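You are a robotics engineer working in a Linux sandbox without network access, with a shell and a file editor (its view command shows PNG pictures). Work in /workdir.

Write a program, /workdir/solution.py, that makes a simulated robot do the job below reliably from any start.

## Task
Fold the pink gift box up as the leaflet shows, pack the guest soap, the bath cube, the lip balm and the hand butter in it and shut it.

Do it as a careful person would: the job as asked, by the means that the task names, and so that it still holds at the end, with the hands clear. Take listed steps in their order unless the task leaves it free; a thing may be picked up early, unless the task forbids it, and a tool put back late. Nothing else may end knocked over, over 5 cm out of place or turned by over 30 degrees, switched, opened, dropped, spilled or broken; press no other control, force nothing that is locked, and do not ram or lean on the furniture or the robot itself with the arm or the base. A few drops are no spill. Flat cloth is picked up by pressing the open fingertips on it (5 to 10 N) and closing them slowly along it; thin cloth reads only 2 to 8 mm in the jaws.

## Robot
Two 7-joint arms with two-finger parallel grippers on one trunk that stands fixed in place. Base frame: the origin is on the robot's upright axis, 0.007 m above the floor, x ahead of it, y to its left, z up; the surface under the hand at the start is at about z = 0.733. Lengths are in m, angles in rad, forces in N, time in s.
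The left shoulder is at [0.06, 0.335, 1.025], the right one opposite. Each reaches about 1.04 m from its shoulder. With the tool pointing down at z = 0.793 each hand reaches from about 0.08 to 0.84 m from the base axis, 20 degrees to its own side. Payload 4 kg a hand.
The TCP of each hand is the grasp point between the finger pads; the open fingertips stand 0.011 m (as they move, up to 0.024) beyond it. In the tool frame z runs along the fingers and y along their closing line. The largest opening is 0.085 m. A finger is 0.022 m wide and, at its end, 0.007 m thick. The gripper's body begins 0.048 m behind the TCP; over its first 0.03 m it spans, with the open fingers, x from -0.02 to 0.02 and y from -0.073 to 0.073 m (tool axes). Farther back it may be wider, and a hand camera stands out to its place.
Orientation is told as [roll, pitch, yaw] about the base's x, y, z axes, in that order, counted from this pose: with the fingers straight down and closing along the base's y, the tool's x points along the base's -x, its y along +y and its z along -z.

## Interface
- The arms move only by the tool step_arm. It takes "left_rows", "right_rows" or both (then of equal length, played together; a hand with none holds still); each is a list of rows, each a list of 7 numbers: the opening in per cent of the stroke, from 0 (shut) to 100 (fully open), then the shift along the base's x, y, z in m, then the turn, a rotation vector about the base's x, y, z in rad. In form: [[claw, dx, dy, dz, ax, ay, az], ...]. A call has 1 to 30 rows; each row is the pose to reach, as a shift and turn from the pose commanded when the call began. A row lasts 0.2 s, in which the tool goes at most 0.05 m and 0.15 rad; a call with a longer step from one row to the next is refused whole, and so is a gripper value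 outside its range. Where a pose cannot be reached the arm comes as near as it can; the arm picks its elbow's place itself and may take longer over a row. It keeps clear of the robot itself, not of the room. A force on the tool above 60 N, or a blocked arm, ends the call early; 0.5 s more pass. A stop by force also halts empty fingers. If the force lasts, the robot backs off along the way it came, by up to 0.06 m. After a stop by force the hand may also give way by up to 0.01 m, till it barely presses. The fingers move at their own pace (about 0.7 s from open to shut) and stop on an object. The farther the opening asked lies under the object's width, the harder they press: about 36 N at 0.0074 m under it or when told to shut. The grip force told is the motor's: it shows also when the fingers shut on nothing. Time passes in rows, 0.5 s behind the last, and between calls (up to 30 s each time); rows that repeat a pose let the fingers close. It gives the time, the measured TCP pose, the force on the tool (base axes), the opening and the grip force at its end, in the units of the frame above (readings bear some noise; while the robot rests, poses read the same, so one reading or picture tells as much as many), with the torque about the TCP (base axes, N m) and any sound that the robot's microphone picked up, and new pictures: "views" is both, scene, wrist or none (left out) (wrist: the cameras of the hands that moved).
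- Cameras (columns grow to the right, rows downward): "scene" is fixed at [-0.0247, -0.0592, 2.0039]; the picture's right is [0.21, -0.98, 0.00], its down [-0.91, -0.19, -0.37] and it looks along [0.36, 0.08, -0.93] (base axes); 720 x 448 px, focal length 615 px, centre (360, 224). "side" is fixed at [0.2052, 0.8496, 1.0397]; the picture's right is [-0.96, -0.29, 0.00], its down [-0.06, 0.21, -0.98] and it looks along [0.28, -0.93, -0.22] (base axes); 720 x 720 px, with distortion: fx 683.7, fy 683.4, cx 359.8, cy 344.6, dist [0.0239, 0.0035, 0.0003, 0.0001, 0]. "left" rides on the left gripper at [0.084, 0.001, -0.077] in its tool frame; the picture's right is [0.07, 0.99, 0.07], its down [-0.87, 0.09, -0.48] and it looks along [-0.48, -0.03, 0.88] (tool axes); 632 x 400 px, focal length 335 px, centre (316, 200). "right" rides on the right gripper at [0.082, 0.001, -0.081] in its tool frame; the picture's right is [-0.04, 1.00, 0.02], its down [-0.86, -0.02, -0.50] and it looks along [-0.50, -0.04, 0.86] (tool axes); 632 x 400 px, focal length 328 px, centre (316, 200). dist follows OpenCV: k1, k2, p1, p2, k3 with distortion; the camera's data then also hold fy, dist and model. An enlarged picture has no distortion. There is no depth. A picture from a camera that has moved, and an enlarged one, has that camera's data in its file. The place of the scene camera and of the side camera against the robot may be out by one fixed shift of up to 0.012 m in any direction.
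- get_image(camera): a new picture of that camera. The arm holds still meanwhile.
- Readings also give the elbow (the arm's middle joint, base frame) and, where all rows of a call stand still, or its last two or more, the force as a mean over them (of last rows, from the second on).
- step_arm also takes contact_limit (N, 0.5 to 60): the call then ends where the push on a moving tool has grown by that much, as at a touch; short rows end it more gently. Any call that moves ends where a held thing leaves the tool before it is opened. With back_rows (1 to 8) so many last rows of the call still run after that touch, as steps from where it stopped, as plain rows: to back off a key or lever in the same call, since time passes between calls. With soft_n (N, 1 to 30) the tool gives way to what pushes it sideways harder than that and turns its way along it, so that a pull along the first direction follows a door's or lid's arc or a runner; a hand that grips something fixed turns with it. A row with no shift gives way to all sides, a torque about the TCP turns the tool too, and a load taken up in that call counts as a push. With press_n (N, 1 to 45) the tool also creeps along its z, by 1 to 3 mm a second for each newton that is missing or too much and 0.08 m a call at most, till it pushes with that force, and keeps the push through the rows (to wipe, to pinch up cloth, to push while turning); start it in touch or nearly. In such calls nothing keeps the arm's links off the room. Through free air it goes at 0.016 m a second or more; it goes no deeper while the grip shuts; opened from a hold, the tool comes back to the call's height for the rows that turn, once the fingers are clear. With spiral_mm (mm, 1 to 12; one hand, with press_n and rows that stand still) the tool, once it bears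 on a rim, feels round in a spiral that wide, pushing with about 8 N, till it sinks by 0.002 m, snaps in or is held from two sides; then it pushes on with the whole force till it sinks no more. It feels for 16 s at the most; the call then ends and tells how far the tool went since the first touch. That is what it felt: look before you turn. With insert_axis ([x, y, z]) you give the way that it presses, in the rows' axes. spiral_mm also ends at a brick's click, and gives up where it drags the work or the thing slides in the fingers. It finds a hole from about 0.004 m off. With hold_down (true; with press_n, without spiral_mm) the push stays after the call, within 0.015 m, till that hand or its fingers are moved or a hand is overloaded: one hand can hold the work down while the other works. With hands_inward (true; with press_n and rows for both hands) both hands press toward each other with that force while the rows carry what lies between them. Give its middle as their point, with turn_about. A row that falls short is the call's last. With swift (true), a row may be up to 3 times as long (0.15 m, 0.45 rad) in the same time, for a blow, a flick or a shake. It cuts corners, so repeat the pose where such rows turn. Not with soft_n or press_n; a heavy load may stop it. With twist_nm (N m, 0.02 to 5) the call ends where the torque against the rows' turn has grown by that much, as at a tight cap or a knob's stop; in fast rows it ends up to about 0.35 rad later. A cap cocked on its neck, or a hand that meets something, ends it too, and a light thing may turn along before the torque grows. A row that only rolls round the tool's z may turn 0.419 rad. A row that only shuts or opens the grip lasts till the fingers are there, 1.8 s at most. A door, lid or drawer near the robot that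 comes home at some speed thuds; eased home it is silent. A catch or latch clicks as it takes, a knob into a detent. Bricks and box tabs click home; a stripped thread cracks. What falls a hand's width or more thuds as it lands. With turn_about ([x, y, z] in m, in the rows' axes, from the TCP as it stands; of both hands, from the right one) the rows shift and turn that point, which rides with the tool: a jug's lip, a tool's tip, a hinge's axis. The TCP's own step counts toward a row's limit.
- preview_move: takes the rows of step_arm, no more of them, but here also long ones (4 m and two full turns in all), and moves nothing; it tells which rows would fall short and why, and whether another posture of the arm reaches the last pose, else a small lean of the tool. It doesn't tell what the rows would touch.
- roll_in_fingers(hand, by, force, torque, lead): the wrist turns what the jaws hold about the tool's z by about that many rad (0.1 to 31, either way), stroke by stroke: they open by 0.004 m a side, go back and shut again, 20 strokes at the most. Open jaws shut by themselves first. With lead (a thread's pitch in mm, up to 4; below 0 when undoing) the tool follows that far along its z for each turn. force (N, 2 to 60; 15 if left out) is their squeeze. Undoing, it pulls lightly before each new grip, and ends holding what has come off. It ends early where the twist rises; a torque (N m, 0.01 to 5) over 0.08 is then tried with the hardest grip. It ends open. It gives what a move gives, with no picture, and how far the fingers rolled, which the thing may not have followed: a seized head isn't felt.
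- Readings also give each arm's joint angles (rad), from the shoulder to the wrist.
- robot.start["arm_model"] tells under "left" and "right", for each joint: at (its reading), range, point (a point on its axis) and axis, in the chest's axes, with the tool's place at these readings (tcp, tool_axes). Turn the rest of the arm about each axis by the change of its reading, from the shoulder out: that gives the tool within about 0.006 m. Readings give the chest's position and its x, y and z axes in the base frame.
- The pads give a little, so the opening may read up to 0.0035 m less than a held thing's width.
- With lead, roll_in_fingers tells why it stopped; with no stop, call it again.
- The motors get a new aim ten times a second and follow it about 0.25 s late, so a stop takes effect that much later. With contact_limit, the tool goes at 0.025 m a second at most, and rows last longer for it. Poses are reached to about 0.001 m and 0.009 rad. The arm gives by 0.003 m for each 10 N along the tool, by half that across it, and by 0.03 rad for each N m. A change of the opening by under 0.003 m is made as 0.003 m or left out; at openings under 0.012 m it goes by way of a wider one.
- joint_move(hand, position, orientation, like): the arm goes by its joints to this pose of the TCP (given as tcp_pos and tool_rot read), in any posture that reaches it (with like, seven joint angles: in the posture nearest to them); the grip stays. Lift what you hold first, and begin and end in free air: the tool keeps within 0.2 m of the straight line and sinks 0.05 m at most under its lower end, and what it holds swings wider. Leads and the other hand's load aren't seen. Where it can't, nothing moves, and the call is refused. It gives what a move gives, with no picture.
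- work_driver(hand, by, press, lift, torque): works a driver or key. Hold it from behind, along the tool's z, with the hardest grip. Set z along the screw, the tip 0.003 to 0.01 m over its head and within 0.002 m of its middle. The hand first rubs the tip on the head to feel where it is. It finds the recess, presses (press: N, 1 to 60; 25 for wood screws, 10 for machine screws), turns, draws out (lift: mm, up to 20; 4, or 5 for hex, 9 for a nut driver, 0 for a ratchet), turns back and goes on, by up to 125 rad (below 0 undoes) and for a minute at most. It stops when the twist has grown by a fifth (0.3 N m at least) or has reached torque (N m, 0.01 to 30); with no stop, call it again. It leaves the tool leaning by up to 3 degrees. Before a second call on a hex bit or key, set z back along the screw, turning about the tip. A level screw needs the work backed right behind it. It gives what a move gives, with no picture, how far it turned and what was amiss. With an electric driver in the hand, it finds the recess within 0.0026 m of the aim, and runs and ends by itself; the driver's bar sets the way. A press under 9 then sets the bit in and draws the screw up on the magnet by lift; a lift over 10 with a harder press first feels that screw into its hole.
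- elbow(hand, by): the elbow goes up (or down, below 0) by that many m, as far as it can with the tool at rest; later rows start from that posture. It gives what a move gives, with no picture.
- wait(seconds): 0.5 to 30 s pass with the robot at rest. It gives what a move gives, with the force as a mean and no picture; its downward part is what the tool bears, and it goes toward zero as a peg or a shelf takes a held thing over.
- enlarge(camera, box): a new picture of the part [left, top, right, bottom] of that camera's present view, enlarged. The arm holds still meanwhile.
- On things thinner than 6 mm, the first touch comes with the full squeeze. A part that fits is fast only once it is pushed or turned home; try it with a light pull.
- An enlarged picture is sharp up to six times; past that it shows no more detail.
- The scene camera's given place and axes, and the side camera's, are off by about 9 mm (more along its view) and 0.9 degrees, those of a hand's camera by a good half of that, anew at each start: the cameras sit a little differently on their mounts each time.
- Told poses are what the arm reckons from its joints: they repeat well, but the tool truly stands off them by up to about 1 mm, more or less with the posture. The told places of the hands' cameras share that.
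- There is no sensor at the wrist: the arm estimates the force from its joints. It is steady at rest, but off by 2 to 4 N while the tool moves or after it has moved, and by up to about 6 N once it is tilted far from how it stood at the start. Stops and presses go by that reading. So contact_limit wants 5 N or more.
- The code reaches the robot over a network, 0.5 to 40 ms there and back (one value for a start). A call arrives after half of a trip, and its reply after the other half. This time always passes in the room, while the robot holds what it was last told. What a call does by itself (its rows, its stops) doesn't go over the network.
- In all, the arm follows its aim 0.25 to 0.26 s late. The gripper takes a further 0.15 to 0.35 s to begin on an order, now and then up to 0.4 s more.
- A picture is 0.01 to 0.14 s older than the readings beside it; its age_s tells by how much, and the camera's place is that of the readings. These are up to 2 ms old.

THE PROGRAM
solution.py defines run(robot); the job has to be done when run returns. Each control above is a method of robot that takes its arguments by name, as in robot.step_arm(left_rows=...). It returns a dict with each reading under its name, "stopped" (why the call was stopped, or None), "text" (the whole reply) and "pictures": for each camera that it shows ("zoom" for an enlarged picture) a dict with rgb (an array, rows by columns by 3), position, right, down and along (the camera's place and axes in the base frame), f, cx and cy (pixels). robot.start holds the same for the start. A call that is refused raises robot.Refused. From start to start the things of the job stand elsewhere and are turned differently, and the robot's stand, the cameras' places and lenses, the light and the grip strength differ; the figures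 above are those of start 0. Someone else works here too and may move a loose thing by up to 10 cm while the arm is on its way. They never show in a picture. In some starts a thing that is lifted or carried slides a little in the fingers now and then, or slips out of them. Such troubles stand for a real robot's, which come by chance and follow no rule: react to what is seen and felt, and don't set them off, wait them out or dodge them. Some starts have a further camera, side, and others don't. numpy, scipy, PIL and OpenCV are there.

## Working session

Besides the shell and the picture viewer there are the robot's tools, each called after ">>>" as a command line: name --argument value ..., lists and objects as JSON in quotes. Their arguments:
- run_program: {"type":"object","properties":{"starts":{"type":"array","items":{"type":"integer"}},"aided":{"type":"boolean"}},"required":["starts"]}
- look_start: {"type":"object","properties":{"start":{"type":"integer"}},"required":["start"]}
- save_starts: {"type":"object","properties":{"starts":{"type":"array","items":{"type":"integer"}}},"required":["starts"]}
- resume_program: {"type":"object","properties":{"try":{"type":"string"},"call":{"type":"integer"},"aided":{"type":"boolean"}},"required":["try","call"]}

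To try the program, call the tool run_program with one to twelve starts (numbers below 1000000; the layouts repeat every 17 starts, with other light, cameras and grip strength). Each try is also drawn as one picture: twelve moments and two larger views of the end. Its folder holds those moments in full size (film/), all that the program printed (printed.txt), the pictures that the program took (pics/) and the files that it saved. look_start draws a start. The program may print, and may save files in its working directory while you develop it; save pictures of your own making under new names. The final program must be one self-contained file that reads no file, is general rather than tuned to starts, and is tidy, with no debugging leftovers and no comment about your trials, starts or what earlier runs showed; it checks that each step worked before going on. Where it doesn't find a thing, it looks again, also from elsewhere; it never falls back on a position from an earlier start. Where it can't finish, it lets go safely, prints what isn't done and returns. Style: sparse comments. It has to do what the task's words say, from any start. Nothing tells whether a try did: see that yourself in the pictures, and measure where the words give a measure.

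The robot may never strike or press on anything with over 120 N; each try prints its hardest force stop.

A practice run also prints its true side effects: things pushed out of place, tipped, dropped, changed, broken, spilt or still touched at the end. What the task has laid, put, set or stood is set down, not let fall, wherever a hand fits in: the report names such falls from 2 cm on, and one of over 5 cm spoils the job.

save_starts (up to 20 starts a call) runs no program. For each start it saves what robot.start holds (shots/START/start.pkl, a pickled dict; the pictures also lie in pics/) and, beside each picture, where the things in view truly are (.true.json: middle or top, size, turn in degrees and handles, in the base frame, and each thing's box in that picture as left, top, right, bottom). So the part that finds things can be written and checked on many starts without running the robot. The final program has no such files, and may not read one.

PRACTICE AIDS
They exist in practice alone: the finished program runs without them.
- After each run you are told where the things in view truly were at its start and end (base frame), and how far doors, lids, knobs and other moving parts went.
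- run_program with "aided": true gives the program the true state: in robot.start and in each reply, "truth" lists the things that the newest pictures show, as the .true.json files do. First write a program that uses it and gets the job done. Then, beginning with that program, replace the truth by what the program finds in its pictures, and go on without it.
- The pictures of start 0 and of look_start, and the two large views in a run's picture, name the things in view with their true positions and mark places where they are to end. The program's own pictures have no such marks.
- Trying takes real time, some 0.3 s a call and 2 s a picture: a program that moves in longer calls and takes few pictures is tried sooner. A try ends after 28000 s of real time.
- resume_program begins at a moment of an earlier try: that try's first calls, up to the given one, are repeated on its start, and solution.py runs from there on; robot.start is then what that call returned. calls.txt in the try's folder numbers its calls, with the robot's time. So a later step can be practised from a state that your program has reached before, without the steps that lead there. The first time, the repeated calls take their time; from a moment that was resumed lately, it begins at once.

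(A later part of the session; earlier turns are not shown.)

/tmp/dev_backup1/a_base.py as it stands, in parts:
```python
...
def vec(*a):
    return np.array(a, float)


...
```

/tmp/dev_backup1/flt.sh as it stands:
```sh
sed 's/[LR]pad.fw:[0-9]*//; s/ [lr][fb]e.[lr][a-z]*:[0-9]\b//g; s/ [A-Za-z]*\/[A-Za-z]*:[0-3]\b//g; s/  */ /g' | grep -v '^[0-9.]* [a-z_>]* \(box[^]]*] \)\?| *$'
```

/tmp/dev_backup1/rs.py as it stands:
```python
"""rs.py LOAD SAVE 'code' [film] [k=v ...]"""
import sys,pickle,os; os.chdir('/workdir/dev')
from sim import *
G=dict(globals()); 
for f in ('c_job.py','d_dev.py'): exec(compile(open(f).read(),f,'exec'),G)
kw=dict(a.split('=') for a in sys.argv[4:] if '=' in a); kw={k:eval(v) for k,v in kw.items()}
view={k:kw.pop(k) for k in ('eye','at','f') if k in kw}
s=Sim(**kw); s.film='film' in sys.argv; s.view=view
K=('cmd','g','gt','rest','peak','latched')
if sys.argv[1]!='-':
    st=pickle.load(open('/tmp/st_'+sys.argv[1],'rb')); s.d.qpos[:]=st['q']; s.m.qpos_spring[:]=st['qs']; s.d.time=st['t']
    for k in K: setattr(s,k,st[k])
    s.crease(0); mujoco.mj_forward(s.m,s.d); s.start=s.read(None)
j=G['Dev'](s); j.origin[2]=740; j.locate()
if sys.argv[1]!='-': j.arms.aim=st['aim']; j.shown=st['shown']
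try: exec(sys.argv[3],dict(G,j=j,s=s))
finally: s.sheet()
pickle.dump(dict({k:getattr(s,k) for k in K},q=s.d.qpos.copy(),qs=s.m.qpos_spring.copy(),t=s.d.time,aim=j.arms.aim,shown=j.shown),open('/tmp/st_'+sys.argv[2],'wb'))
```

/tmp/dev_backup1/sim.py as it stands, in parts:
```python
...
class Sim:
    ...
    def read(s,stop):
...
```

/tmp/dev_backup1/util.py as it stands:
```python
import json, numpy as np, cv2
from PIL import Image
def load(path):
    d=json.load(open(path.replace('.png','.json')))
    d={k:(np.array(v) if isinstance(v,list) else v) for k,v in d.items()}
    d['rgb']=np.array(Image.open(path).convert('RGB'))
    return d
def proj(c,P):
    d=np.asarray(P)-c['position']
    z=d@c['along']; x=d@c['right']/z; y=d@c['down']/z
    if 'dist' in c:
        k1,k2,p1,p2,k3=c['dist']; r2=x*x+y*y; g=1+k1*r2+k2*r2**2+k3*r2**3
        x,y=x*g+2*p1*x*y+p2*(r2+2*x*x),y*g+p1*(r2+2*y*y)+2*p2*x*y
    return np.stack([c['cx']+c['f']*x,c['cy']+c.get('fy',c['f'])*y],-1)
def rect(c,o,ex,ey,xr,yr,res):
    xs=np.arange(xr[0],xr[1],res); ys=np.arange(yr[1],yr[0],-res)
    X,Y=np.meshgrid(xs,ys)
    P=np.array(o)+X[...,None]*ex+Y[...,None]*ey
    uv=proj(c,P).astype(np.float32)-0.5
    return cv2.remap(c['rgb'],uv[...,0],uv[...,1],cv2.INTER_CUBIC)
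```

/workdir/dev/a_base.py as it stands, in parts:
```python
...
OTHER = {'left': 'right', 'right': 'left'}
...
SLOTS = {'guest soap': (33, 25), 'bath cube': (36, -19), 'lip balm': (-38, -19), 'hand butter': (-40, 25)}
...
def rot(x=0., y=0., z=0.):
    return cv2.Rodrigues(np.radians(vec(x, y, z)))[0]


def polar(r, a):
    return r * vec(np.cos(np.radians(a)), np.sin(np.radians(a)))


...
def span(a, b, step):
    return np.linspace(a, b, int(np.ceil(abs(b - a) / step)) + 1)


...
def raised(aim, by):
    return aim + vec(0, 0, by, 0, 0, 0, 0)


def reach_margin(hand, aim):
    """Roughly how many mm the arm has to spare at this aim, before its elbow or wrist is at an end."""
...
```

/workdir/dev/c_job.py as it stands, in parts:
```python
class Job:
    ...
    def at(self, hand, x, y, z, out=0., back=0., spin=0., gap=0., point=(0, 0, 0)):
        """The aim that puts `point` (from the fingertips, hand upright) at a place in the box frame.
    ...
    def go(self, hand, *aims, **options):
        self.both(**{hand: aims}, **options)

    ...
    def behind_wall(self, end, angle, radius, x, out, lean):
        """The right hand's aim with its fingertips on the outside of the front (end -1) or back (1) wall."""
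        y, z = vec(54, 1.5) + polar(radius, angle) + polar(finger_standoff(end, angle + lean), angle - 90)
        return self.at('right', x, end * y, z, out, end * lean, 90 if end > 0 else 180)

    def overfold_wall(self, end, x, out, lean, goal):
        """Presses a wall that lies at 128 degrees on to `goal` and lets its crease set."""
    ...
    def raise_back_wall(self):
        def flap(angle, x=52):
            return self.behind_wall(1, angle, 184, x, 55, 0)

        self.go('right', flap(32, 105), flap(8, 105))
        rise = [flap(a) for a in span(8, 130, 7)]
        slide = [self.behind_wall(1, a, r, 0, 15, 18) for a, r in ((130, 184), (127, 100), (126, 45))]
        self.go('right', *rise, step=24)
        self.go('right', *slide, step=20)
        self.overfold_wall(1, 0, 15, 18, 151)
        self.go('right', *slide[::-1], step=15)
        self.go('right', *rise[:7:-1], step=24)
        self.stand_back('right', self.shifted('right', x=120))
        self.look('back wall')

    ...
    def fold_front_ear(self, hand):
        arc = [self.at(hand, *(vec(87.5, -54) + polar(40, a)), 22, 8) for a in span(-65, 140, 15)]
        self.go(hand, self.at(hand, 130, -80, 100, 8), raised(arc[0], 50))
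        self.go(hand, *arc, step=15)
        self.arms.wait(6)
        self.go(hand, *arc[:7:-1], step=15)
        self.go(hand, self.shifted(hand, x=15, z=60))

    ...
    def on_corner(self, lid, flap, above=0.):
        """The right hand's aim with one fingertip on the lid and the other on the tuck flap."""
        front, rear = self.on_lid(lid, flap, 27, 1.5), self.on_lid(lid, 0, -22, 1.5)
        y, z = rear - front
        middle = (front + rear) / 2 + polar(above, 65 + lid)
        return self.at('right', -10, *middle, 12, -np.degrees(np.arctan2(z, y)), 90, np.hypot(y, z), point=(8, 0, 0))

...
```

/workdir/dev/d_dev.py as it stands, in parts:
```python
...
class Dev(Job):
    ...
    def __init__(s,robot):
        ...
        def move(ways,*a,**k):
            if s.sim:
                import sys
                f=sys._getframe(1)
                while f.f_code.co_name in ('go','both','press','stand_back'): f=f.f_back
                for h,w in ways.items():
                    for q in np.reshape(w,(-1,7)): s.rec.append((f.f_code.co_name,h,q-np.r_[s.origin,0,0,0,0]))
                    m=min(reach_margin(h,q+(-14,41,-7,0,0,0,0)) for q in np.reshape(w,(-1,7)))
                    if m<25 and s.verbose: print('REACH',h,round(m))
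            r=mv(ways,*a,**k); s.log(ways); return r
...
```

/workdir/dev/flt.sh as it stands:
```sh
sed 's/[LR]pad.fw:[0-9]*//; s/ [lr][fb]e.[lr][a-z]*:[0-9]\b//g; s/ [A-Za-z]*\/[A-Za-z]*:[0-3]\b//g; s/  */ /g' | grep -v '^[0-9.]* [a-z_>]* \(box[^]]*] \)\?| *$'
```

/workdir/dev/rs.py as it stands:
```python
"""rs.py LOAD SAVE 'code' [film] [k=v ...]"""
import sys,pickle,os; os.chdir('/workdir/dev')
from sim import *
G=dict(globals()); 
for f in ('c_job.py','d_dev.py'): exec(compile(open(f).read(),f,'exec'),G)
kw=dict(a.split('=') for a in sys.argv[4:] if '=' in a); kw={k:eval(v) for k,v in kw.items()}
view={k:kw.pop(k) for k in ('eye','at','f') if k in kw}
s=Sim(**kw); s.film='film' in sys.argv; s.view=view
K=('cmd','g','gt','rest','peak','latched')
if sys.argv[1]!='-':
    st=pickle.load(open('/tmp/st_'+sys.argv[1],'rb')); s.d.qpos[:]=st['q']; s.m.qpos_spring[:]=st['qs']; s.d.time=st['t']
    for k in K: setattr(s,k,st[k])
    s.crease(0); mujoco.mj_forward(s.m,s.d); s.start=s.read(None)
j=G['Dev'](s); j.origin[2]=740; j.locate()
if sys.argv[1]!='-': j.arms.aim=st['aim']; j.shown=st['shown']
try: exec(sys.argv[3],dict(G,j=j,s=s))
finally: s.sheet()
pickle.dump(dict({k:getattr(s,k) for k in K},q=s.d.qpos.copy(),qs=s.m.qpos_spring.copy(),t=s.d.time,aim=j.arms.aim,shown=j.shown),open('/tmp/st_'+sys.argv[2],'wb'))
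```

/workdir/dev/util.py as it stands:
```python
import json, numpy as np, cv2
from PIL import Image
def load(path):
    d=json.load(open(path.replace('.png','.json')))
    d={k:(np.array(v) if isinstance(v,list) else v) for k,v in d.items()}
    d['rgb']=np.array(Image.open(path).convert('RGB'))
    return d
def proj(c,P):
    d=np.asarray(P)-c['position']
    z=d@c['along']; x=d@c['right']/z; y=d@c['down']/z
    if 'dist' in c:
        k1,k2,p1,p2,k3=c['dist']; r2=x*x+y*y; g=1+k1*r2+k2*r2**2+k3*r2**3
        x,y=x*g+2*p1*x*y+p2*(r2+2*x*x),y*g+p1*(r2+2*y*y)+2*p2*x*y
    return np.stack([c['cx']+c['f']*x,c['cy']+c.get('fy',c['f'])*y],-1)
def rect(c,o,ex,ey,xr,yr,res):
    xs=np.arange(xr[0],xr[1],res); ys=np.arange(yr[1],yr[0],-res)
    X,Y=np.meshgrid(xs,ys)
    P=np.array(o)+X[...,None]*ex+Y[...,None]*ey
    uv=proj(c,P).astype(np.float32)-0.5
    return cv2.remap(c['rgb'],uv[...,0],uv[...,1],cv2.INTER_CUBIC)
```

```bash
cd /workdir/dev && cat sim.py; ls ../shots/0 ../shots/0/pics; cat ../shots/0/pics/*scene.true.json | head -c 2500
```

```text
import sys,os; sys.path.insert(0,os.path.dirname(__file__))
import numpy as np, mujoco, cv2
from a_base import *
from PIL import Image
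def S(*a): return ' '.join('%g'%x for x in np.r_[a])
def short(n): return ''.join('G' if w=='wing' else w[0] for w in n.split())
def bar(a,b,hx,ht,name):
    a,b=vec(*a),vec(*b); d=b-a
    return f'<geom name="{name}" class="h" type="box" pos="{S(0,(a+b)/2)}" size="{S(hx,np.hypot(*d)/2,ht)}" euler="{np.degrees(np.arctan2(d[1],d[0]))} 0 0"/>'
def hand(h,mu):
    f='';eq='';act=''
    for k in (0,1):
        n=f'{h}{k}'
        f+=f'''<body euler="0 0 {180*k}" gravcomp="1"><body pos="0 .0306 .0549" gravcomp="1"><joint name="{n}d" axis="1 0 0" class="f" range="-1 45.7" solreflimit=".003 1" solimplimit=".99 .999 .001"/>
        {bar((0,0),(.036,-.0043),.0115,.006,n+'drv')}{bar((.0315,-.00376),(.0376,.0435),.0115,.006,n+'cpl')}
        <body pos="0 .0376 .0435" gravcomp="1"><joint name="{n}f" axis="-1 0 0" class="f"/>{bar((.005,-.002),(-.021,.0075),.0135,.0065,n+'knu')}
        <geom name="{n}pad" class="h" type="box" pos="0 -.02225 .03225" size=".011 .00325 .01875" friction="{mu}" priority="1"/>
        <geom name="{n}bak" class="h" type="box" pos="0 -.01575 .028" size=".011 .00325 .017" friction="{mu}" priority="1"/></body></body>
        <body pos="0 .0132 .0609" gravcomp="1"><joint name="{n}s" axis="1 0 0" class="f"/>{bar((0,0),(.037,.044),.0185,.006,n+'lnk')}</body></body>'''
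        eq+=f'<joint joint1="{n}f" joint2="{h}0d"/><joint joint1="{n}s" joint2="{h}0d"/>'
    eq+=f'<joint joint1="{h}1d" joint2="{h}0d"/>'
    sl=''.join(f'<joint name="{h}{a}" type="slide" axis="{S(np.eye(3)[i])}" stiffness="{k}" damping="90" armature="1"/>' for i,(a,k) in enumerate(zip('xyz',(1200,1200,2500))))
    b=f'''<body name="{h}" gravcomp="1">{sl}<joint name="{h}r" type="ball" stiffness="40" damping="2" armature=".02"/>
    <inertial pos="0 0 0" mass=".3" diaginertia=".001 .001 .001"/><body pos="0 0 -.1388" gravcomp="1">
    <geom name="{h}_body" class="h" type="box" pos="0 0 .05" size=".03 .0425 .025"/><geom name="{h}_wrist" class="h" type="cylinder" pos="0 0 -.085" size=".045 .115"/>
    <geom name="{h}_cam" class="h" type="box" pos=".088 0 .046" size=".015 .018 .015" euler="0 -29 0"/><geom name="{h}_brk" class="h" type="box" pos=".06 0 .035" size=".025 .005 .004"/>{f}</body></body>'''
    return b,eq,f'<position name="{h}" joint="{h}0d" kp="60" kv="2" forcerange="-4 4"/>'
ITEMS={'guest soap':('box',(.0305,.0195,.011),(-.035,.045)),'bath cube':('box',(.0185,.0185,.012),(.035,-.045)),'lip balm':('cylinder',(.0195,.0095),(-.035,-.045)),'hand butter':('cylinder',(.0205,.0115),(.035,.045))}
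class Sim:
    class Refused(Exception): pass
    def __init__(s,keep=.565,mu=.9,muc=.5,mut=.5,stiff=1.,edge=-.15,tuck_latch=False):
        s.keep=keep; s.stiff=stiff; s.tuck_latch=tuck_latch
        meshes=[]; s.L={}
        def body(n,pp):
            par,p,ax,out=PANELS[n]; p=vec(*p,0)/1000; out=np.array(out,float)
            if 'ear' in n: out[abs(out[:,1])>100,1]*=1.013
            out=out/1000-p[:2]
            meshes.append(f'<mesh name="{n}" vertex="{S(np.ravel([[x,y,z] for x,y in out for z in (-.0015,.0015)]))}"/>')
            if par: on=out[np.abs(out@vec(ax[1],ax[0]))<1e-5]; s.L[n]=np.linalg.norm(on[0]-on[1])
            j=f'<joint name="{n}" axis="{S(ax,0)}" damping=".002" armature="2e-5" frictionloss="{.075*s.L[n]}" solreffriction=".003 1" solimpfriction=".999 .9999 .001"/>' if par else '<freejoint name="box"/>'
            return f'<body name="{n}" pos="{S(p-pp)}" {"" if par else "euler=%s0 0 -90%s"%(chr(34),chr(34))}>{j}<geom name="{short(n)}" type="mesh" mesh="{n}" density="170" friction="{muc}" contype="1" conaffinity="7"/>'+''.join(body(c,p) for c in PANELS if PANELS[c][0]==n)+'</body>'
        bx=body('floor',-vec(.4,.15,.7415)); H=[hand(h,mu) for h in 'LR']
        it=''.join(f'<body name="{n}" pos="{S(.46+p[1],-.2-p[0],.74+z[-1])}"><freejoint/><geom name="{n.split()[1]}" type="{t}" size="{S(z)}" density="900" friction=".5" conaffinity="7"/></body>' for n,(t,z,p) in ITEMS.items())
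        xml=f'''<mujoco><option timestep=".001" integrator="implicitfast" cone="elliptic" impratio="10"><flag multiccd="enable"/></option>
        <default><geom solref=".003 1" solimp=".97 .995 .001"/><equality solref=".003 1" solimp=".99 .999 .001"/><default class="h"><geom density="100"/></default><default class="f"><joint armature=".003" damping=".02"/></default></default>
        <asset>{''.join(meshes)}</asset><worldbody><geom name="table" type="box" pos="{.4+edge+.4} 0 .72" size=".4 .7 .02" friction="{mut}" conaffinity="7"/>
        {bx}{it}{H[0][0].replace('class="h"','class="h" contype="2" conaffinity="4"')}{H[1][0].replace('class="h"','class="h" contype="4" conaffinity="2"')}</worldbody>
        <contact>{''.join(f'<exclude body1="floor" body2="{n}"/>' for n in PANELS if 'ear' in n)}</contact><equality>{H[0][1]}{H[1][1]}</equality><actuator>{H[0][2]}{H[1][2]}</actuator></mujoco>'''
        s.m=m=mujoco.MjModel.from_xml_string(xml); s.d=d=mujoco.MjData(m)
        s.cmd={'left':(vec(.44,.3,1.06),TOOL_DOWN),'right':(vec(.5,-.2,1.04),TOOL_DOWN)}; s.g={'left':0.,'right':0.}; s.gt=dict(s.g)
        for h in SIDE:
            s.setaim(h,*s.cmd[h]); a=s.adr(h); d.qpos[a:a+7]=m.qpos_spring[a:a+7]
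        s.N=list(s.L); s.ja=np.array([m.joint(n).qposadr[0] for n in s.N]); s.ji=np.array([m.joint(n).id for n in s.N]); s.Ls=np.array([s.L[n] for n in s.N])*stiff
        s.rest=np.zeros(len(s.N)); s.peak=s.rest.copy(); s.latched=set(); s.sound=''
        s.crease(0); mujoco.mj_forward(m,d); s.start=s.read(None); s.frames=[]; s.cont={}
    def adr(s,h): return s.m.joint(h[0].upper()+'x').qposadr[0]
    def setaim(s,h,p,R):
        a=s.adr(h); s.m.qpos_spring[a:a+3]=p; q=np.zeros(4); mujoco.mju_mat2Quat(q,np.ravel(R)); s.m.qpos_spring[a+3:a+7]=q
    def crease(s,dt):
        q=s.d.qpos[s.ja]; s.peak=np.maximum(s.peak,abs(q)); br=s.peak>.22
        sg=np.sign(q); r=s.rest*sg; a=abs(q)
        r=np.where(br&(a>.1),np.maximum(r,(s.keep-.11)*a),r); r=np.where(br,r+np.maximum(s.keep*a-r,0)*dt/3,r); s.rest=np.where(sg!=0,r*sg,s.rest)
        s.m.qpos_spring[s.ja]=s.rest; s.m.jnt_stiffness[s.ji]=s.Ls*np.where(br,np.minimum(5.5,1.1/((1.11-s.keep)*np.maximum(s.peak,.1))),5.5)
        for sd in SIDE:
            i=[s.N.index(sd+x) for x in (' outer wall',' wall top',' inner wall')]
            b=s.d.body(sd+' inner wall'); f=s.d.body('floor')
            t=f.xmat.reshape(3,3).T@(b.xpos+b.xmat.reshape(3,3)@vec(SIDE[sd]*.0578,0,0)-f.xpos)
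            if sd not in s.latched and abs(t[0]*SIDE[sd]-.084)<.0015 and t[2]<.0022 and dt: s.latched.add(sd); s.sound+='heard: click, click'
            if sd in s.latched: s.m.qpos_spring[s.ja[i]]=np.pi/2; s.m.jnt_stiffness[s.ji[i]]=3; s.m.dof_damping[s.m.jnt_dofadr[s.ji[i]]]=.05; s.m.dof_armature[s.m.jnt_dofadr[s.ji[i]]]=5e-4
    def tick(s,dt=.01):
        for i,h in enumerate(SIDE):
            s.g[h]+=np.clip(s.gt[h]-s.g[h],-1.15*dt,1.15*dt); s.d.ctrl[i]=s.g[h]
        mujoco.mj_step(s.m,s.d,10); s.crease(dt)
        s.k=getattr(s,'k',0)+1
        if s.k%4==0:
            f=np.zeros(6); now={}
            for i,c in enumerate(s.d.contact):
                a,b=sorted(s.m.geom(g).name for g in c.geom)
                if 'table' in (a,b) and a[0] not in 'LR': continue
                mujoco.mj_contactForce(s.m,s.d,i,f); k=(a[0]+a[2:] if a[0] in 'LR' else a)+'/'+b; now[k]=now.get(k,0)+f[0]
            for k,v in now.items(): s.cont[k]=max(s.cont.get(k,0),v)
    def F(s,h):
        a=s.adr(h); return (s.d.qpos[a:a+3]-s.m.qpos_spring[a:a+3])*vec(1200,1200,2500)
    def step_arm(s,left_rows=None,right_rows=None,contact_limit=None,views=None):
        rows={h:np.array(r) for h,r in (('left',left_rows),('right',right_rows)) if r is not None}
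        c0=dict(s.cmd); stop=None; F0={h:s.F(h) for h in rows}
        for h,r in rows.items():
            assert len(r)<=30 and np.linalg.norm(np.diff(np.vstack([np.zeros(3),r[:,1:4]]),axis=0),axis=1).max()<=.05
        for i in range(len(r)):
            tg={h:(c0[h][0]+r[i,1:4],cv2.Rodrigues(r[i,4:7].copy())[0]@c0[h][1]) for h,r in rows.items()}
            dv={h:turn_between(s.cmd[h][1],tg[h][1]) for h in rows}
            for h,r in rows.items():
                assert np.linalg.norm(dv[h])<=.15
                s.gt[h]=np.arcsin(37/57.5)-np.arcsin((r[i,0]*.426-5.7)/57.5)+(.06 if r[i,0]<.1 else 0)
            for k in range(1,21):
                for h in rows: s.setaim(h,s.cmd[h][0]+(tg[h][0]-s.cmd[h][0])*k/20,cv2.Rodrigues(dv[h]*k/20)[0]@s.cmd[h][1])
                s.tick()
            s.cmd.update(tg)
            if contact_limit and max(np.linalg.norm(s.F(h)-F0[h]) for h in rows)>contact_limit:
                stop='touch'
                for h in rows: s.cmd[h]=(s.d.body(h[0].upper()).xpos.copy(),s.cmd[h][1]); s.setaim(h,*s.cmd[h])
                break
        for k in range(50): s.tick()
        return s.read(stop)
    def wait(s,seconds):
        for k in range(int(seconds*10)): s.tick(); s.crease(.09)
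        return s.read(None)
    def get_image(s,camera): return s.read(None)
    def read(s,stop):
        r={'stopped':stop,'text':s.sound,'t':round(s.d.time,1),'pictures':{}}; s.sound=''
        for h in SIDE:
            b=s.d.body(h[0].upper()); q=s.d.joint(h[0].upper()+'0d').qpos[0]
            r[h+'_tcp_pos']=b.xpos.copy(); r[h+'_tool_rot']=Rotation.from_matrix(b.xmat.reshape(3,3)@TOOL_DOWN).as_euler('xyz'); r[h+'_wrist_force']=s.F(h)
            r[h+'_finger_gap']=2*(.0575*np.sin(np.arcsin(37/57.5)-q)+.0057); r[h+'_gripper_force']=0
        def th(n,name,hz):
            b=s.d.body(n); R=b.xmat.reshape(3,3)
            return dict(name=name,centre=list(b.xpos),yaw=np.degrees(np.arctan2(R[1,0],R[0,0])),tilt=np.degrees(np.arccos(min(1,R[2,2]))),foot_top_z=[b.xpos[2]-hz,b.xpos[2]+hz])
        r['truth']=[th('floor','pink gift box',.0015)]+[dict(name='pink gift box '+n,now=np.degrees(q)) for n,q in zip(s.N,s.d.qpos[s.ja])]+[dict(th(n,n,z[-1]),size=[2*z[0],2*z[-2],2*z[-1]]) for n,(t,z,p) in ITEMS.items()]
        return r
    def snap(s,label='',eye=(250,-330,260),at=(0,10,60),f=520,w=440,h=330):
        o=s.d.body('floor').xpos*vec(1,1,0)+vec(0,0,.74); B=rot(z=-90); e=o+B@vec(*eye)/1000; z=o+B@vec(*at)/1000-e; z/=np.linalg.norm(z); x=np.cross(z,[0,0,1]); x/=np.linalg.norm(x); y=np.cross(z,x)
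        u,v=np.meshgrid(np.arange(w)-w/2,np.arange(h)-h/2); D=z+u[...,None]/f*x+v[...,None]/f*y; D/=np.linalg.norm(D,axis=2,keepdims=True)
        gid=np.zeros(w*h,np.int32); dist=np.zeros(w*h); nrm=np.zeros(w*h*3)
        mujoco.mj_multiRay(s.m,s.d,e,D.ravel(),None,1,-1,gid,dist,nrm,w*h,5.)
        names=[s.m.geom(i).name for i in range(s.m.ngeom)]
        col=np.array([(120,120,170) if n[0]=='L' else (120,160,120) if n[0]=='R' else (170,200,220) if n=='table' else (250,220,60) if n in('soap','cube','balm','butter') else (255,160,180) for n in names]+[(255,255,255)],float)
        sh=.6+.4*(nrm.reshape(-1,3)@vec(-.35,-.45,.82)); im=(col[gid]*sh[:,None]).reshape(h,w,3); G=gid.reshape(h,w)
        im[1:,1:][(G[1:,1:]!=G[:-1,1:])|(G[1:,1:]!=G[1:,:-1])]*=.4; im=im.astype(np.uint8).copy(); cv2.putText(im,label,(3,14),0,.5,(0,0,0),1); s.frames.append(im)
    def sheet(s,cols=4):
        if not s.frames: return
        fr=s.frames+[s.frames[0]*0]*(-len(s.frames)%cols); Image.fromarray(np.vstack([np.hstack(fr[i:i+cols]) for i in range(0,len(fr),cols)])).save('/tmp/m.png')
../shots/0:
pics
start.pkl

../shots/0/pics:
000_left.json
000_left.png
000_left.true.json
000_right.json
000_right.png
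000_right.true.json
000_scene.json
000_scene.png
000_scene.true.json
000_side.json
000_side.png
000_side.true.json
{"time_s": 0.0, "things": [{"name": "pink gift box", "centre": [0.401, 0.168, 0.735], "size": [0.181, 0.108, 0.003], "yaw": -143.0, "tilt": 0, "foot_top_z": [0.733, 0.736], "box": [261, 194, 343, 286]}, {"name": "guest soap", "centre": [0.443, -0.129, 0.747], "size": [0.054, 0.035, 0.019], "yaw": 4.0, "tilt": 0, "foot_top_z": [0.737, 0.756], "box": [432, 230, 451, 258]}, {"name": "pink gift box inside", "top": [0.404, 0.165, 0.736], "size": [0.137, 0.081], "yaw": -143.0}, {"name": "bath cube", "centre": [0.348, -0.189, 0.749], "size": [0.032, 0.032, 0.024], "yaw": -96.0, "tilt": 0, "foot_top_z": [0.737, 0.761], "box": [454, 281, 474, 302]}, {"name": "lip balm", "centre": [0.353, -0.122, 0.747], "size": [0.034, 0.034, 0.019], "yaw": -90.0, "tilt": 0, "foot_top_z": [0.737, 0.757], "box": [424, 274, 441, 292]}, {"name": "hand butter", "centre": [0.437, -0.191, 0.748], "size": [0.036, 0.036, 0.022], "yaw": -90.0, "tilt": 0, "foot_top_z": [0.737, 0.759], "box": [462, 242, 480, 261]}, {"name": "pink gift box back wall", "centre": [0.452, 0.102, 0.735], "moves": "turns", "axis": [-0.79, -0.61, 0.0], "pivot": [0.434, 0.125, 0.735], "now": -0.0, "shut_open": [90.0, 0.0], "box": [307, 184, 366, 263]}, {"name": "gift tray", "centre": [0.395, -0.156, 0.739], "size": [0.142, 0.193, 0.012], "yaw": -90.0, "tilt": 0, "foot_top_z": [0.733, 0.745], "box": [410, 221, 490, 319]}, {"name": "pink gift box lid", "centre": [0.502, 0.037, 0.735], "moves": "turns", "axis": [-0.79, -0.61, 0.0], "pivot": [0.47, 0.079, 0.735], "now": -0.0, "shut_open": [90.0, 0.0], "box": [333, 168, 408, 248]}, {"name": "pink gift box left back ear", "centre": [0.539, 0.171, 0.735], "handles": [[0.551,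 0.185, 0.735]], "moves": "turns", "axis": [0.61, -0.79, 0.0], "pivot": [0.522, 0.155, 0.735], "now": 0.0, "shut_open": [90.0, 0.0], "box": [300, 170, 330, 194]}, {"name": "pink gift box right back ear", "centre": [0.363, 0.035, 0.735], "handles": [[0.346, 0.027, 0.735]], "moves": "turns", "axis": [-0.61, 0.79, 0.0], "pivot": [0.383, 0.048, 0.735], "now": 0.0, "shut_open": [90.0, 0.0], "box": [343, 252, 370, 282]}, {"name": "pink gift box left outer wall", "centre": [0.497, 0.241, 0.735], "moves": "turns", "axis": [0.61, -0.79, 0.0], "pivot": [0.474, 0.223, 0.735], "now": -0.0, "shut_open": [90.0, 0.0], "box": [251, 176, 307, 214]}, {"name": "pink gift box right outer wall", "centre": [0.306, 0.095, 0.735], "moves": "turns", "axis": [-0.61, 0.79, 0.0], "pivot": [0.329, 0.113, 0.735], "now": -0.0, "shut_o
```

```bash
cd /workdir/dev && cat > /tmp/rm2.py <<'E'
import pickle,numpy as np,json
exec(open('/workdir/dev/a_base.py').read())
rec=pickle.load(open('/tmp/rec.pkl','rb'))
rec=[r for r in rec if r[0] not in('drag_blank','views','pack')]
for s in range(20):
    T={}
    for c in ('scene','left','right','side'):
        try: T.update({t['name']:t for t in json.load(open(f'/workdir/shots/{s}/pics/000_{c}.true.json'))['things']})
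        except FileNotFoundError: pass
    b=T['pink gift box']; t=T.get('gift tray'); 
    print(s,b['centre'],b['yaw'],t and (t['centre'][:2],t['yaw']),[(n,T[n]['centre'][:2],T[n]['yaw'],T[n]['size'][:2]) for n in T if not n.startswith('pink') and n not in SLOTS and n!='gift tray'])
names=[]
for n,h,a in rec:
    if (n,h) not in names: names.append((n,h))
P=[(400,50),(400,150),(400,250),(380,300),(370,350),(400,350),(420,200),(380,200)]
print(P)
for n,h in names:
    v=[min(reach_margin(h,a+np.r_[x,y,740,0,0,0,0]) for m,g,a in rec if (m,g)==(n,h)) for x,y in P]
    if min(v)<30: print('%-20s %s'%(n,h[0]),*['%5d'%q for q in v])
E
python3 /tmp/rm2.py
```

```text
0 [0.401, 0.168, 0.735] -143.0 ([0.395, -0.156], -90.0) []
1 [0.464, 0.179, 0.736] -106.0 None []
2 [0.387, 0.213, 0.742] -94.0 None [('leaflet', [0.776, 0.133], -89.0, [0.42, 0.193])]
3 [0.373, 0.164, 0.744] -39.0 ([0.34, -0.206], -102.0) [('leaflet', [0.749, 0.03], -98.0, [0.42, 0.193])]
4 [0.412, 0.23, 0.741] -106.0 ([0.436, -0.121], -70.0) []
5 [0.489, 0.091, 0.741] -42.0 ([0.428, -0.3], -85.0) []
6 [0.412, 0.363, 0.749] -58.0 None []
7 [0.441, 0.19, 0.735] -94.0 ([0.434, -0.153], -86.0) []
8 [0.416, 0.238, 0.751] -68.0 ([0.465, -0.093], -87.0) []
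9 [0.396, 0.293, 0.744] -102.0 ([0.372, -0.071], -96.0) []
10 [0.375, 0.281, 0.738] -109.0 ([0.412, -0.054], -76.0) []
11 [0.363, 0.053, 0.746] -114.0 ([0.375, -0.277], -80.0) []
12 [0.413, 0.28, 0.743] -69.0 ([0.46, -0.07], -82.0) []
13 [0.422, 0.133, 0.746] -91.0 None []
14 [0.316, 0.218, 0.748] -101.0 ([0.367, -0.16], -110.0) []
15 [0.441, 0.157, 0.751] -76.0 ([0.418, -0.204], -84.0) []
16 [0.409, 0.134, 0.74] -137.0 None []
17 [0.401, 0.168, 0.735] -143.0 ([0.395, -0.156], -90.0) []
18 [0.464, 0.179, 0.736] -106.0 None []
19 [0.387, 0.213, 0.742] -94.0 ([0.383, -0.168], -86.0) [('leaflet', [0.776, 0.133], -89.0, [0.42, 0.193])]
[(400, 50), (400, 150), (400, 250), (380, 300), (370, 350), (400, 350), (420, 200), (380, 200)]
break_back_crease    r   147   182    96    59    17     7   130   148
overfold_wall        r   162   112    43    18   -15   -33    64    92
raise_back_wall      r    52    87    35    11   -21   -39    56    85
fold_front_ear       l    48    18    25    24    41    65    36    -2
fold_back_ear        l    43    40    48    39    50    76    60    21
roll_side            r    82    91    83    49     9    -4   113    89
lower_lid            r   104   117    71    52    22     3    87   116
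tuck_lid_in          r    87    47   -18   -42   -74   -92     1    29
```

```bash
cd /workdir/dev && cat > /tmp/rm3.py <<'E'
import pickle,numpy as np,json
exec(open('/workdir/dev/a_base.py').read())
rec=pickle.load(open('/tmp/rec.pkl','rb'))
rec=[r for r in rec if r[0] not in('drag_blank','views','pack')]
def mir(h,a): return OTHER[h],a*np.array([1,-1,1,1,-1,-1,1])
def turned(a,d):
    R=rot(z=d); return np.r_[R@a[:3],(R@np.r_[a[3:5],0])[:2],a[5]+d,a[6]]
names=[]
for n,h,a in rec:
    if (n,h) not in names: names.append((n,h))
P=[(400,50),(400,150),(420,200),(400,250),(380,300),(400,300),(370,350),(400,350)]
print(P)
for mirror,d in ((0,0),(0,10),(0,20),(0,-10),(1,0),(1,10),(1,20)):
  print('mirror',mirror,'turn',d)
  for n,h in names:
    L=[mir(g,a) if mirror else (g,a) for m,g,a in rec if (m,g)==(n,h)]
    v=[min(reach_margin(g,turned(a,d)+np.r_[x,y,740,0,0,0,0]) for g,a in L) for x,y in P]
    if min(v)<25: print('  %-20s %s'%(n,L[0][0][0]),*['%5d'%q for q in v])
for m,g,a in rec:
    if m=='tuck_lid_in': print(a.round(),round(reach_margin(g,a+np.r_[400,250,740,0,0,0,0])))
E
python3 /tmp/rm3.py
```

```text
[(400, 50), (400, 150), (420, 200), (400, 250), (380, 300), (400, 300), (370, 350), (400, 350)]
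mirror 0 turn 0
  break_back_crease    r   147   182   130    96    59    52    17     7
  overfold_wall        r   162   112    64    43    18     5   -15   -33
  raise_back_wall      r    52    87    56    35    11    -1   -21   -39
  fold_front_ear       l    48    18    36    25    24    41    41    65
  roll_side            r    82    91   113    83    49    39     9    -4
  lower_lid            r   104   117    87    71    52    38    22     3
  tuck_lid_in          r    87    47     1   -18   -42   -54   -74   -92
mirror 0 turn 10
  break_back_crease    r   118   190   139   105    69    61    27    17
  overfold_wall        r   144    87    39    17    -7   -19   -41   -58
  raise_back_wall      r    77    56    20     9   -15   -28   -48   -66
  pinch_front_wall     l    28    11    35    30    35    51    57    80
  let_front_wall_go    l    20    13    37    31    36    53    58    81
  fold_front_ear       l    34    -2    11    -2    -4    12    12    35
  fold_back_ear        l   -11     1    31    20    17    36    27    53
  lift_side            l    19    10    37    31    36    53    58    81
  roll_side            r   147   161   111    80    47    37     7    -6
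  lower_lid            r   146    96    52    35    16     2   -13   -33
  tuck_lid_in          r    74    23   -24   -45   -69   -81  -102  -119
mirror 0 turn 20
  break_back_crease    r    94   182   144   112    76    68    35    24
  raise_front_wall     l   -26    16    61    59    67    83    90   113
  overfold_wall        r   128    65    16    -6   -31   -44   -66   -83
  raise_back_wall      r    19    -4   -40   -44   -52   -69   -74   -96
  fold_sides           l   -18    23    69    76    75    91    89   112
  pinch_front_wall     l     1   -18     2    -4     0    16    22    45
  let_front_wall_go    l   -25   -16     4    -2     1    18    23    46
  fold_front_ear       l    25   -17    -8   -26   -32   -14   -17     6
  fold_back_ear        l   -67   -36    -8    -9    -9     8     5    31
  right_back_wall      l    -3    20    60    74    97   109   117   116
  lift_side            l   -19   -26     0    -3     1    18    24    46
  crease_side          l   -19    19    60    74    97   109   131   148
  roll_side            r   202   159   107    77    44    34     4    -9
  roll_side            l   -18    20    58    58    49    69    52    80
  hold_box             l    -8     8    47    59    79    93   112   130
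  all                  l    -6    14    54    68    89   102   123   140
  fold_wing            l    12    59   103   127   132   130   109   107
  lower_lid            r   114    62    17     0   -19   -33   -49   -68
  tuck_lid_in          r    33     0   -47   -69   -94  -106  -128  -145
  shut                 l   -10    11    51    65    87    99   121   138
mirror 0 turn -10
  break_back_crease    r   180   172   120    85    48    41     5    -4
  feel_table           r   182   209   155   115    73    68    28    20
  raise_front_wall     r    54    71   106   108    65    61    19    13
  overfold_wall        r   183   137    90    69    44    31    10    -7
  raise_back_wall      r     3    48    83    62    39    26     5   -12
  fold_back_ear        r   -14    32    70    79    96   110    98    86
  lift_side            r     9     1    31    32    43    59    70    91
  let_front_wall_go    r    21    61    97   108   126   139   156   165
  roll_side            r    12    27    65    75    50    41     9    -2
  fold_wing            l   138   105    79    65    49    41    25    12
  tuck_lid_in          r    27    48    28     9   -12   -25   -44   -62
mirror 1 turn 0
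  break_back_crease    l    60   -16   -33   -68   -92   -77   -92   -71
  feel_table           l    77     5    -4   -40   -67   -47   -71   -42
  raise_front_wall     l    27   -63   -90  -135  -167  -150  -162  -140
  overfold_wall        l    79     9     0   -35   -61   -42   -64   -36
  raise_back_wall      l    50    79    76    73    66    50    42    24
  fold_front_ear       l    44    13    30    18    17    35    35    59
  roll_side            r    98   107   113    82    48    39     8    -4
  fold_tuck_flap       l    83    55    34    18    -1    -5   -26   -31
  tuck_lid_in          l    21   -74  -108  -159  -202  -183  -193  -172
mirror 1 turn 10
  break_back_crease    r   184   137    92    77    58    44    29     9
  break_back_crease    l    91     9   -14   -55   -87   -73  -100   -78
  feel_table           l    96    20     5   -34   -67   -48   -79   -49
  raise_front_wall     l    69   -24   -57  -107  -153  -138  -176  -151
  overfold_wall        l    97    23     8   -30   -62   -43   -72   -44
  raise_back_wall      l    -6    24    67    83    95    87    71    57
  fold_front_ear       l    31    -6     6    -8   -11     6     5    29
  fold_back_ear        l   -23    -7    22    14    12    30    22    48
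  pinch_front_wall     l    23     5    29    23    28    45    50    73
  lift_side            l    12     1    29    24    29    45    51    74
  let_front_wall_go    l     9     6    30    24    29    46    51    74
  roll_side            r   160   162   110    79    46    36     6    -6
  fold_tuck_flap       l    58    80    60    44    26    23     2     0
  tuck_lid_in          l    42   -27   -67  -120  -173  -160  -211  -183
mirror 1 turn 20
  break_back_crease    r   147    98    53    38    19     4   -10   -30
  break_back_crease    l   120    40    12   -31   -71   -57   -94   -73
  feel_table           l   118    39    21   -22   -60   -41   -78   -49
  raise_front_wall     l    10    18   -17   -69  -119  -107  -158  -136
  raise_front_wall     r   190   140    95    78    58    44    28     8
  overfold_wall        l   120    41    24   -18   -55   -36   -72   -44
  raise_back_wall      l   -58   -31    11    31    58    69    97    95
  fold_front_ear       l    24   -20   -11   -31   -37   -20   -23     0
  fold_back_ear        l   -78   -48   -16   -17   -15     2     0    24
  pinch_front_wall     l    -2   -23    -3   -11    -6    10    16    38
  lift_side            l   -35   -33    -7   -10    -6    10    16    39
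  let_front_wall_go    l   -34   -22    -2   -10    -6    10    16    39
  roll_side            l   -35     7    46    50    46    65    49    77
  roll_side            r   213   158   106    76    43    33     3   -10
  fold_sides           l     0    45    83    72    71    87    85   108
  all                  l     0    45    90   115   145   154   163   164
  fold_tuck_flap       l     0    45    84    69    50    49    29    28
  fold_wing            l    -1    45    90   114   137   136   115   114
  lower_lid            l     0    46    91   112   108   126   121   146
  tuck_lid_in          l   -15    19   -19   -73  -127  -117  -175  -155
[-10. -41. 195.  33. -14. -94.  46.] 18
[ -9.  18. 175.  33. -14. -94.  46.] -19
[ -9.  18. 139.  21. -13. -94.  43.] 21
[-23.  19. 117.  -8. -12. -94.  37.] 107
[-28.  20.  99. -33. -10. -94.  30.] 156
[-28.  20.  99. -33. -10. -94.  30.] 156
[-30.  20.  94. -36. -10. -94.  30.] 160
[-31.  20.  90. -39.  -9. -94.  30.] 163
[-33.  20.  85. -42.  -9. -94.  30.] 165
[-34.  20.  81. -45.  -9. -94.  30.] 167
[-35.  20.  76. -48.  -9. -94.  30.] 167
[-43.  21.  72. -32. -10. -94.  40.] 161
[-51.  21.  72.  -9. -11. -94.  48.] 129
[-52.  21.  71.   4. -12. -94.  49.] 102
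[-53.  21.  53.  -6. -12. -94.  49.] 128
[-52.  21.  71.   4. -12. -94.  49.] 102
[-52.  21. 141.   4. -12. -94.  49.] 86
[ -21. -169.  175.   -3.  -42.  -94.   60.] 141
```

```bash
cd /workdir/dev && python3 - <<'E'
s=open('c_job.py').read()
s=s.replace("""arc = [self.at(hand, *(vec(87.5, -54) + polar(40, a)), 22, 8) for a in span(-65, 140, 15)]
        self.go(hand, self.at(hand, 130, -80, 100, 8), raised(arc[0], 50))""","""arc = [self.at(hand, *(vec(87.5, -54) + polar(40, a)), 22, 8, np.interp(a, (-65, 30), (10, 0)))
               for a in span(-65, 140, 15)]
        self.go(hand, self.at(hand, 130, -80, 100, 8, 10), raised(arc[0], 50))""")
s=s.replace("self.behind_wall(1, a, r, 0, 15, 18)","self.behind_wall(1, a, r, 0, 26, 18)").replace("self.overfold_wall(1, 0, 15, 18, 151)","self.overfold_wall(1, 0, 26, 18, 151)")
s=s.replace("""        return self.at('right', -10, *middle, 12, -np""","""        out = np.interp(lid, (31, 56), (30, 12))
        return self.at('right', -10, *middle, out, -np""")
open('c_job.py','w').write(s)
E
time python3 rs.py - z 'j.all(); pickle.dump(j.rec,open("/tmp/rec.pkl","wb")); print(j.yaw, j.origin)' > /tmp/o.txt 2>&1; sh flt.sh < /tmp/o.txt | tail -32 | cut -c1-220; grep -c REACH /tmp/o.txt
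```

```text
311.9 t_wall Le[0 -0 2]F[-0 -0 4] Lgap2.4 | 
313.6 k_flap bw=86 | 
319.9 k_flap Re[0 -1 2]F[0 -1 4] l=5 tf=106 | Rpad/tf:15
320.3 k_flap | Rpad/tf:4
322.4 k_flap l=0 tf=55 | Rpad/tf:4
323.5 k_flap bw=88 | 
331.2 d_wing Re[3 -0 0]F[4 -0 0] box[-3 0 1 1 1] bw=91 rlG=132 | Rpad/rlG:6
332.5 d_wing Re[3 -0 0]F[3 -0 1] box[-3 1 0 0 0] bw=88 l=2 rlG=157 | Rpad/rlG:6 Rpad/l:9
333.1 d_wing box[-3 1 0 1 0] | Rpad/rlG:4
334.2 d_wing box[-2 1 0 0 0] bw=84 l=0 rlG=126 | 
336.5 d_wing rlG=93 | 
344.7 t_wall Rgap2.4 | 
345.4 t_wall Re[0 -0 2]F[0 -0 4] Rgap2.4 | 
346.9 d_wing bw=87 | 
350.2 d_wing Le[-3 -0 0]F[-3 -0 1] box[3 0 0 -1 0] llG=128 | 
351.5 d_wing Le[-2 -0 1]F[-2 -0 2] box[3 0 0 -0 0] l=2 llG=158 | Lpad/llG:6 Lpad/l:8
352.1 d_wing box[3 0 0 -0 0] | Lpad/llG:4
353.2 d_wing box[2 0 0 -0 0] bw=84 l=0 llG=126 | Lpad/llG:4
355.5 d_wing bw=85 llG=93 | 
364.4 ld_box Le[-3 -1 10]F[-4 -1 25] | Lpad/lwt:21 Lpad/low:5
366.3 er_lid | Lpad/low:26 Lpad/lwt:18
370.4 er_lid box[8 -8 0 -3 0] bw=91 l=20 tf=57 | Lpad/low:25
372.1 er_lid box[8 -8 0 -3 0] fw=88 |
378.1 lid_in box[-1 11 0 0 0] l=61 tf=84 | Rpad/tf:5 Rpad/l:4
379.8 lid_in box[-1 12 0 0 0] l=75 tf=82 |
381.7 lid_in box[-1 11 0 0 0] l=81 tf=61 |
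384.0 lid_in Re[0 0 10]F[0 -0 24] box[-1 11 0 0 0] fw=92 l=87 tf=36 | bw/lwt:5 bw/liw:4 bw/rwt:5 bw/riw:4 Rpad/l:24 fw/tf:23 fw/lwt:4 fw/rwt:4
384.8 lid_in box[-1 11 0 0 0] | fw/tf:23 fw/lwt:4 fw/rwt:4 bw/lwt:5 bw/liw:4 bw/rwt:5 bw/riw:4 Rpad/l:24
387.3 lid_in box[-1 11 0 0 0] l=84 tf=54 | fw/tf:23 fw/lwt:4 fw/rwt:4 bw/lwt:5 bw/liw:4 bw/rwt:5 bw/riw:4 Rpad/l:23
389.2 lid_in box[-1 11 0 0 0] l=53 |
392.1 shut fw=89 |
-93.62968326367654 [388.1615638 137.87388906 740. ]
4
real	0m54.010s
user	0m53.507s
sys	0m0.172s
```

```bash
cd /workdir/dev && sed -i 's/s.rec.append((f.f_code.co_name,h,q-np.r_\[s.origin,0,0,0,0\]))/s.rec.append((f.f_code.co_name,h,np.r_[rot(z=-s.yaw)@(q[:3]-s.origin),(rot(z=-s.yaw)@np.r_[q[3:5],0])[:2],q[6]]*(SIDE[h],1,1,SIDE[h],1,1)))/' d_dev.py && python3 rs.py - z 'j.all(); pickle.dump(j.rec,open("/tmp/rec.pkl","wb")); print(j.yaw, j.origin)' > /tmp/o.txt 2>&1; cat > /tmp/rm4.py <<'E'
import pickle,numpy as np,json
exec(open('/workdir/dev/a_base.py').read()); exec(open('/workdir/dev/c_job.py').read())
rec=pickle.load(open('/tmp/rec.pkl','rb'))
rec=[r for r in rec if r[0] not in('drag_blank','views','pack')]
j=Job.__new__(Job)
G=[(x,y,d) for x in (330,370,410,450,490) for y in (40,120,200,280,360) for d in (-14,-7,0,7)]
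M=np.zeros((len(G),len(rec)))
for i,(x,y,d) in enumerate(G):
    j.origin=vec(x,y,742); j.yaw=-90+d
    M[i]=[reach_margin(h,j.at(h,*a[:5],gap=a[5])) for n,h,a in rec]
M=np.minimum(M,60); true=M.min(1); ok=true>-30; cur=np.full(len(G),60.)
while (cur-true)[ok].max()>6:
    k=np.argmax([((cur-true)**2-(np.minimum(cur,M[:,k])-true)**2)[ok].sum() for k in range(len(rec))]); cur=np.minimum(cur,M[:,k]); print(rec[k][0],rec[k][1],rec[k][2].round(),round((cur-true)[ok].max()))
T=true.reshape(5,5,4); A=M.argmin(1).reshape(5,5,4)
for i,x in enumerate((330,370,410,450,490)): print(x,*['%4d@%3d %-10s'%(T[i,k].max(),(-14,-7,0,7)[T[i,k].argmax()],rec[A[i,k,T[i,k].argmax()]][1][0]+rec[A[i,k,T[i,k].argmax()]][0][-9:]) for k in range(5)])
E
python3 /tmp/rm4.py
```

```text
tuck_lid_in right [-17. -10. 177.  30.  34.  46.] 87
lift_side right [241.  -6.  45.  42.   0.   0.] 83
fold_back_ear left [ 87.  16.  16.  25. -14.   0.] 48
fold_wing left [160. 110. 130.  60.   0.  56.] 44
fold_back_ear right [120.  15.  16.  40. -14.   0.] 41
fold_back_ear left [ 63.  25.  16.  10. -14.   0.] 41
raise_back_wall right [105. 237.  18.  55.   0.   0.] 29
break_back_crease right [ 30. -39. 113.  -0.  -7.  30.] 20
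fold_back_ear left [120.  15.  16.  40. -14.   0.] 11
fold_back_ear left [165. 105.  25.  52.   5.   0.] 6
fold_back_ear left [ 75.  18.  16.  15. -14.   0.] 4
330  -30@  0 l_back_ear  -35@  0 l_back_ear  -24@ -7 rlift_side    0@ -7 l_back_ear   12@  0 rck_lid_in
370    9@  0 l_back_ear    4@  0 l_back_ear   13@ -7 rlift_side   38@ -7 l_back_ear    0@ -7 rck_crease
410   48@  0 l_back_ear   44@  0 l_back_ear   52@ -7 rlift_side   42@ -7 rck_lid_in  -16@ -7 rroll_side
450   60@  0 lck_crease   60@ -7 lck_crease   60@ -7 lck_crease   15@-14 lfold_wing  -40@ -7 rck_lid_in
490   60@ -7 lck_crease   60@ -7 lck_crease   29@ -7 rck_lid_in  -17@ -7 rck_lid_in  -60@-14 lback_wall
```

```bash
cd /workdir && grep -o '{"name": "leaflet"[^}]*}' shots/*/pics/*.true.json | head; ls runs | tr '\n' ' '; cat dev/lay.py; grep -rho '{"name": "leaflet"[^}]*}' runs/*/ 2>/dev/null | sort | uniq | head
```

```text
shots/19/pics/000_left.true.json:{"name": "leaflet", "centre": [0.776, 0.133, 0.874], "size": [0.42, 0.193, 0.265], "yaw": -89.0, "tilt": 0, "foot_top_z": [0.741, 1.006], "box": [103, 288, 515, 400]}
shots/19/pics/000_right.true.json:{"name": "leaflet", "centre": [0.776, 0.133, 0.874], "size": [0.42, 0.193, 0.265], "yaw": -89.0, "tilt": 0, "foot_top_z": [0.741, 1.006], "box": [411, 285, 632, 400]}
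shots/19/pics/000_scene.true.json:{"name": "leaflet", "centre": [0.776, 0.133, 0.874], "size": [0.42, 0.193, 0.265], "yaw": -89.0, "tilt": 0, "foot_top_z": [0.741, 1.006], "box": [138, 0, 385, 129]}
shots/19/pics/000_side.true.json:{"name": "leaflet", "centre": [0.776, 0.133, 0.874], "size": [0.42, 0.193, 0.265], "yaw": -89.0, "tilt": 0, "foot_top_z": [0.741, 1.006], "box": [-30, 113, 210, 468]}
shots/2/pics/000_left.true.json:{"name": "leaflet", "centre": [0.776, 0.133, 0.874], "size": [0.42, 0.193, 0.265], "yaw": -89.0, "tilt": 0, "foot_top_z": [0.741, 1.006], "box": [64, 226, 471, 400]}
shots/2/pics/000_right.true.json:{"name": "leaflet", "centre": [0.776, 0.133, 0.874], "size": [0.42, 0.193, 0.265], "yaw": -89.0, "tilt": 0, "foot_top_z": [0.741, 1.006], "box": [408, 277, 632, 400]}
shots/2/pics/000_scene.true.json:{"name": "leaflet", "centre": [0.776, 0.133, 0.874], "size": [0.42, 0.193, 0.265], "yaw": -89.0, "tilt": 0, "foot_top_z": [0.741, 1.006], "box": [324, 0, 495, 83]}
shots/2/pics/000_side.true.json:{"name": "leaflet", "centre": [0.776, 0.133, 0.874], "size": [0.42, 0.193, 0.265], "yaw": -89.0, "tilt": 0, "foot_top_z": [0.741, 1.006], "box": [405, 36, 724, 409]}
shots/3/pics/000_left.true.json:{"name": "leaflet", "centre": [0.749, 0.03, 0.876], "size": [0.42, 0.193, 0.265], "yaw": -98.0, "tilt": 0, "foot_top_z": [0.743, 1.008], "box": [87, 280, 468, 400]}
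shots/3/pics/000_right.true.json:{"name": "leaflet", "centre": [0.749, 0.03, 0.876], "size": [0.42, 0.193, 0.265], "yaw": -98.0, "tilt": 0, "foot_top_z": [0.743, 1.008], "box": [355, 245, 632, 400]}
002_start16 003_start2 004_start1 005_start1 006_start1 007_start1 008_start1 009_start1 010_start1 011_start1 012_start1 013_start1 014_start1 015_start0 016_start0 017_start1 018_start0 019_start0 020_start0 021_start0 021_start14 021_start6 022_start0 023_start0 024_start0 025_start0 026_start0 027_start0 028_start0 029_start0 030_start0 031_start0 032_start0 033_start0 034_start0 035_start0 036_start0 import sys; sys.path.insert(0,'dev')
from util import *
ims=[]
for s in range(17):
    c=load(f'shots/{s}/pics/000_scene.png'); T={t['name']:t for t in json.load(open(f'shots/{s}/pics/000_scene.true.json'))['things']}
    b=T['pink gift box']; z=b['foot_top_z'][0]; t=T.get('gift tray')
    print(s,b['centre'],b['yaw'],t and (t['centre'],t['size'],t['yaw']), np.round(c['position'],2), round(c['f']))
    im=rect(c,(0,b['centre'][1],z),np.array([0,-1.,0]),np.array([1.,0,0]),(-.4,.5),(.1,.9),.0025).copy()
    for x in np.arange(.2,.9,.1): cv2.line(im,(0,int((.9-x)/.0025)),(8,int((.9-x)/.0025)),(255,255,0),1)
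    cv2.putText(im,str(s),(10,20),0,.7,(255,0,0),2); ims.append(im)
ims+= [ims[0]*0]*3
Image.fromarray(np.vstack([np.hstack(ims[i:i+5]) for i in range(0,20,5)])).save('/tmp/m.png')
```

```bash
cd /workdir/dev && cat > /tmp/v.py <<'E'
from util import *
ims=[]
for s in (14,11,10,3,6,2):
    c=load(f'/workdir/shots/{s}/pics/000_scene.png')
    b=[t for t in json.load(open(f'/workdir/shots/{s}/pics/000_scene.true.json'))['things'] if t['name'].startswith('pink')][0]
    im=rect(c,(0,0,b['centre'][2]),np.array([0,-1,0]),np.array([1,0,0]),(-.8,.6),(0,1.0),.0024).copy()
    for x in range(2,10): cv2.line(im,(0,int((1-x/10)/.0024)),(10,int((1-x/10)/.0024)),(255,255,0)); cv2.putText(im,str(x),(12,int((1-x/10)/.0024)+4),0,.4,(255,255,0))
    cv2.putText(im,str(s),(40,20),0,.7,(255,255,0),2); ims.append(im)
Image.fromarray(np.vstack([np.hstack(ims[:3]),np.hstack(ims[3:])])).save('/tmp/m.png')
E
PYTHONPATH=. python3 /tmp/v.py
```

```text
Traceback (most recent call last):
  File "/tmp/v.py", line 1, in <module>
    from util import *
  File "/workdir/dev/util.py", line 1, in <module>
    import json, numpy as np, cv2
ModuleNotFoundError: No module named 'cv2'
```

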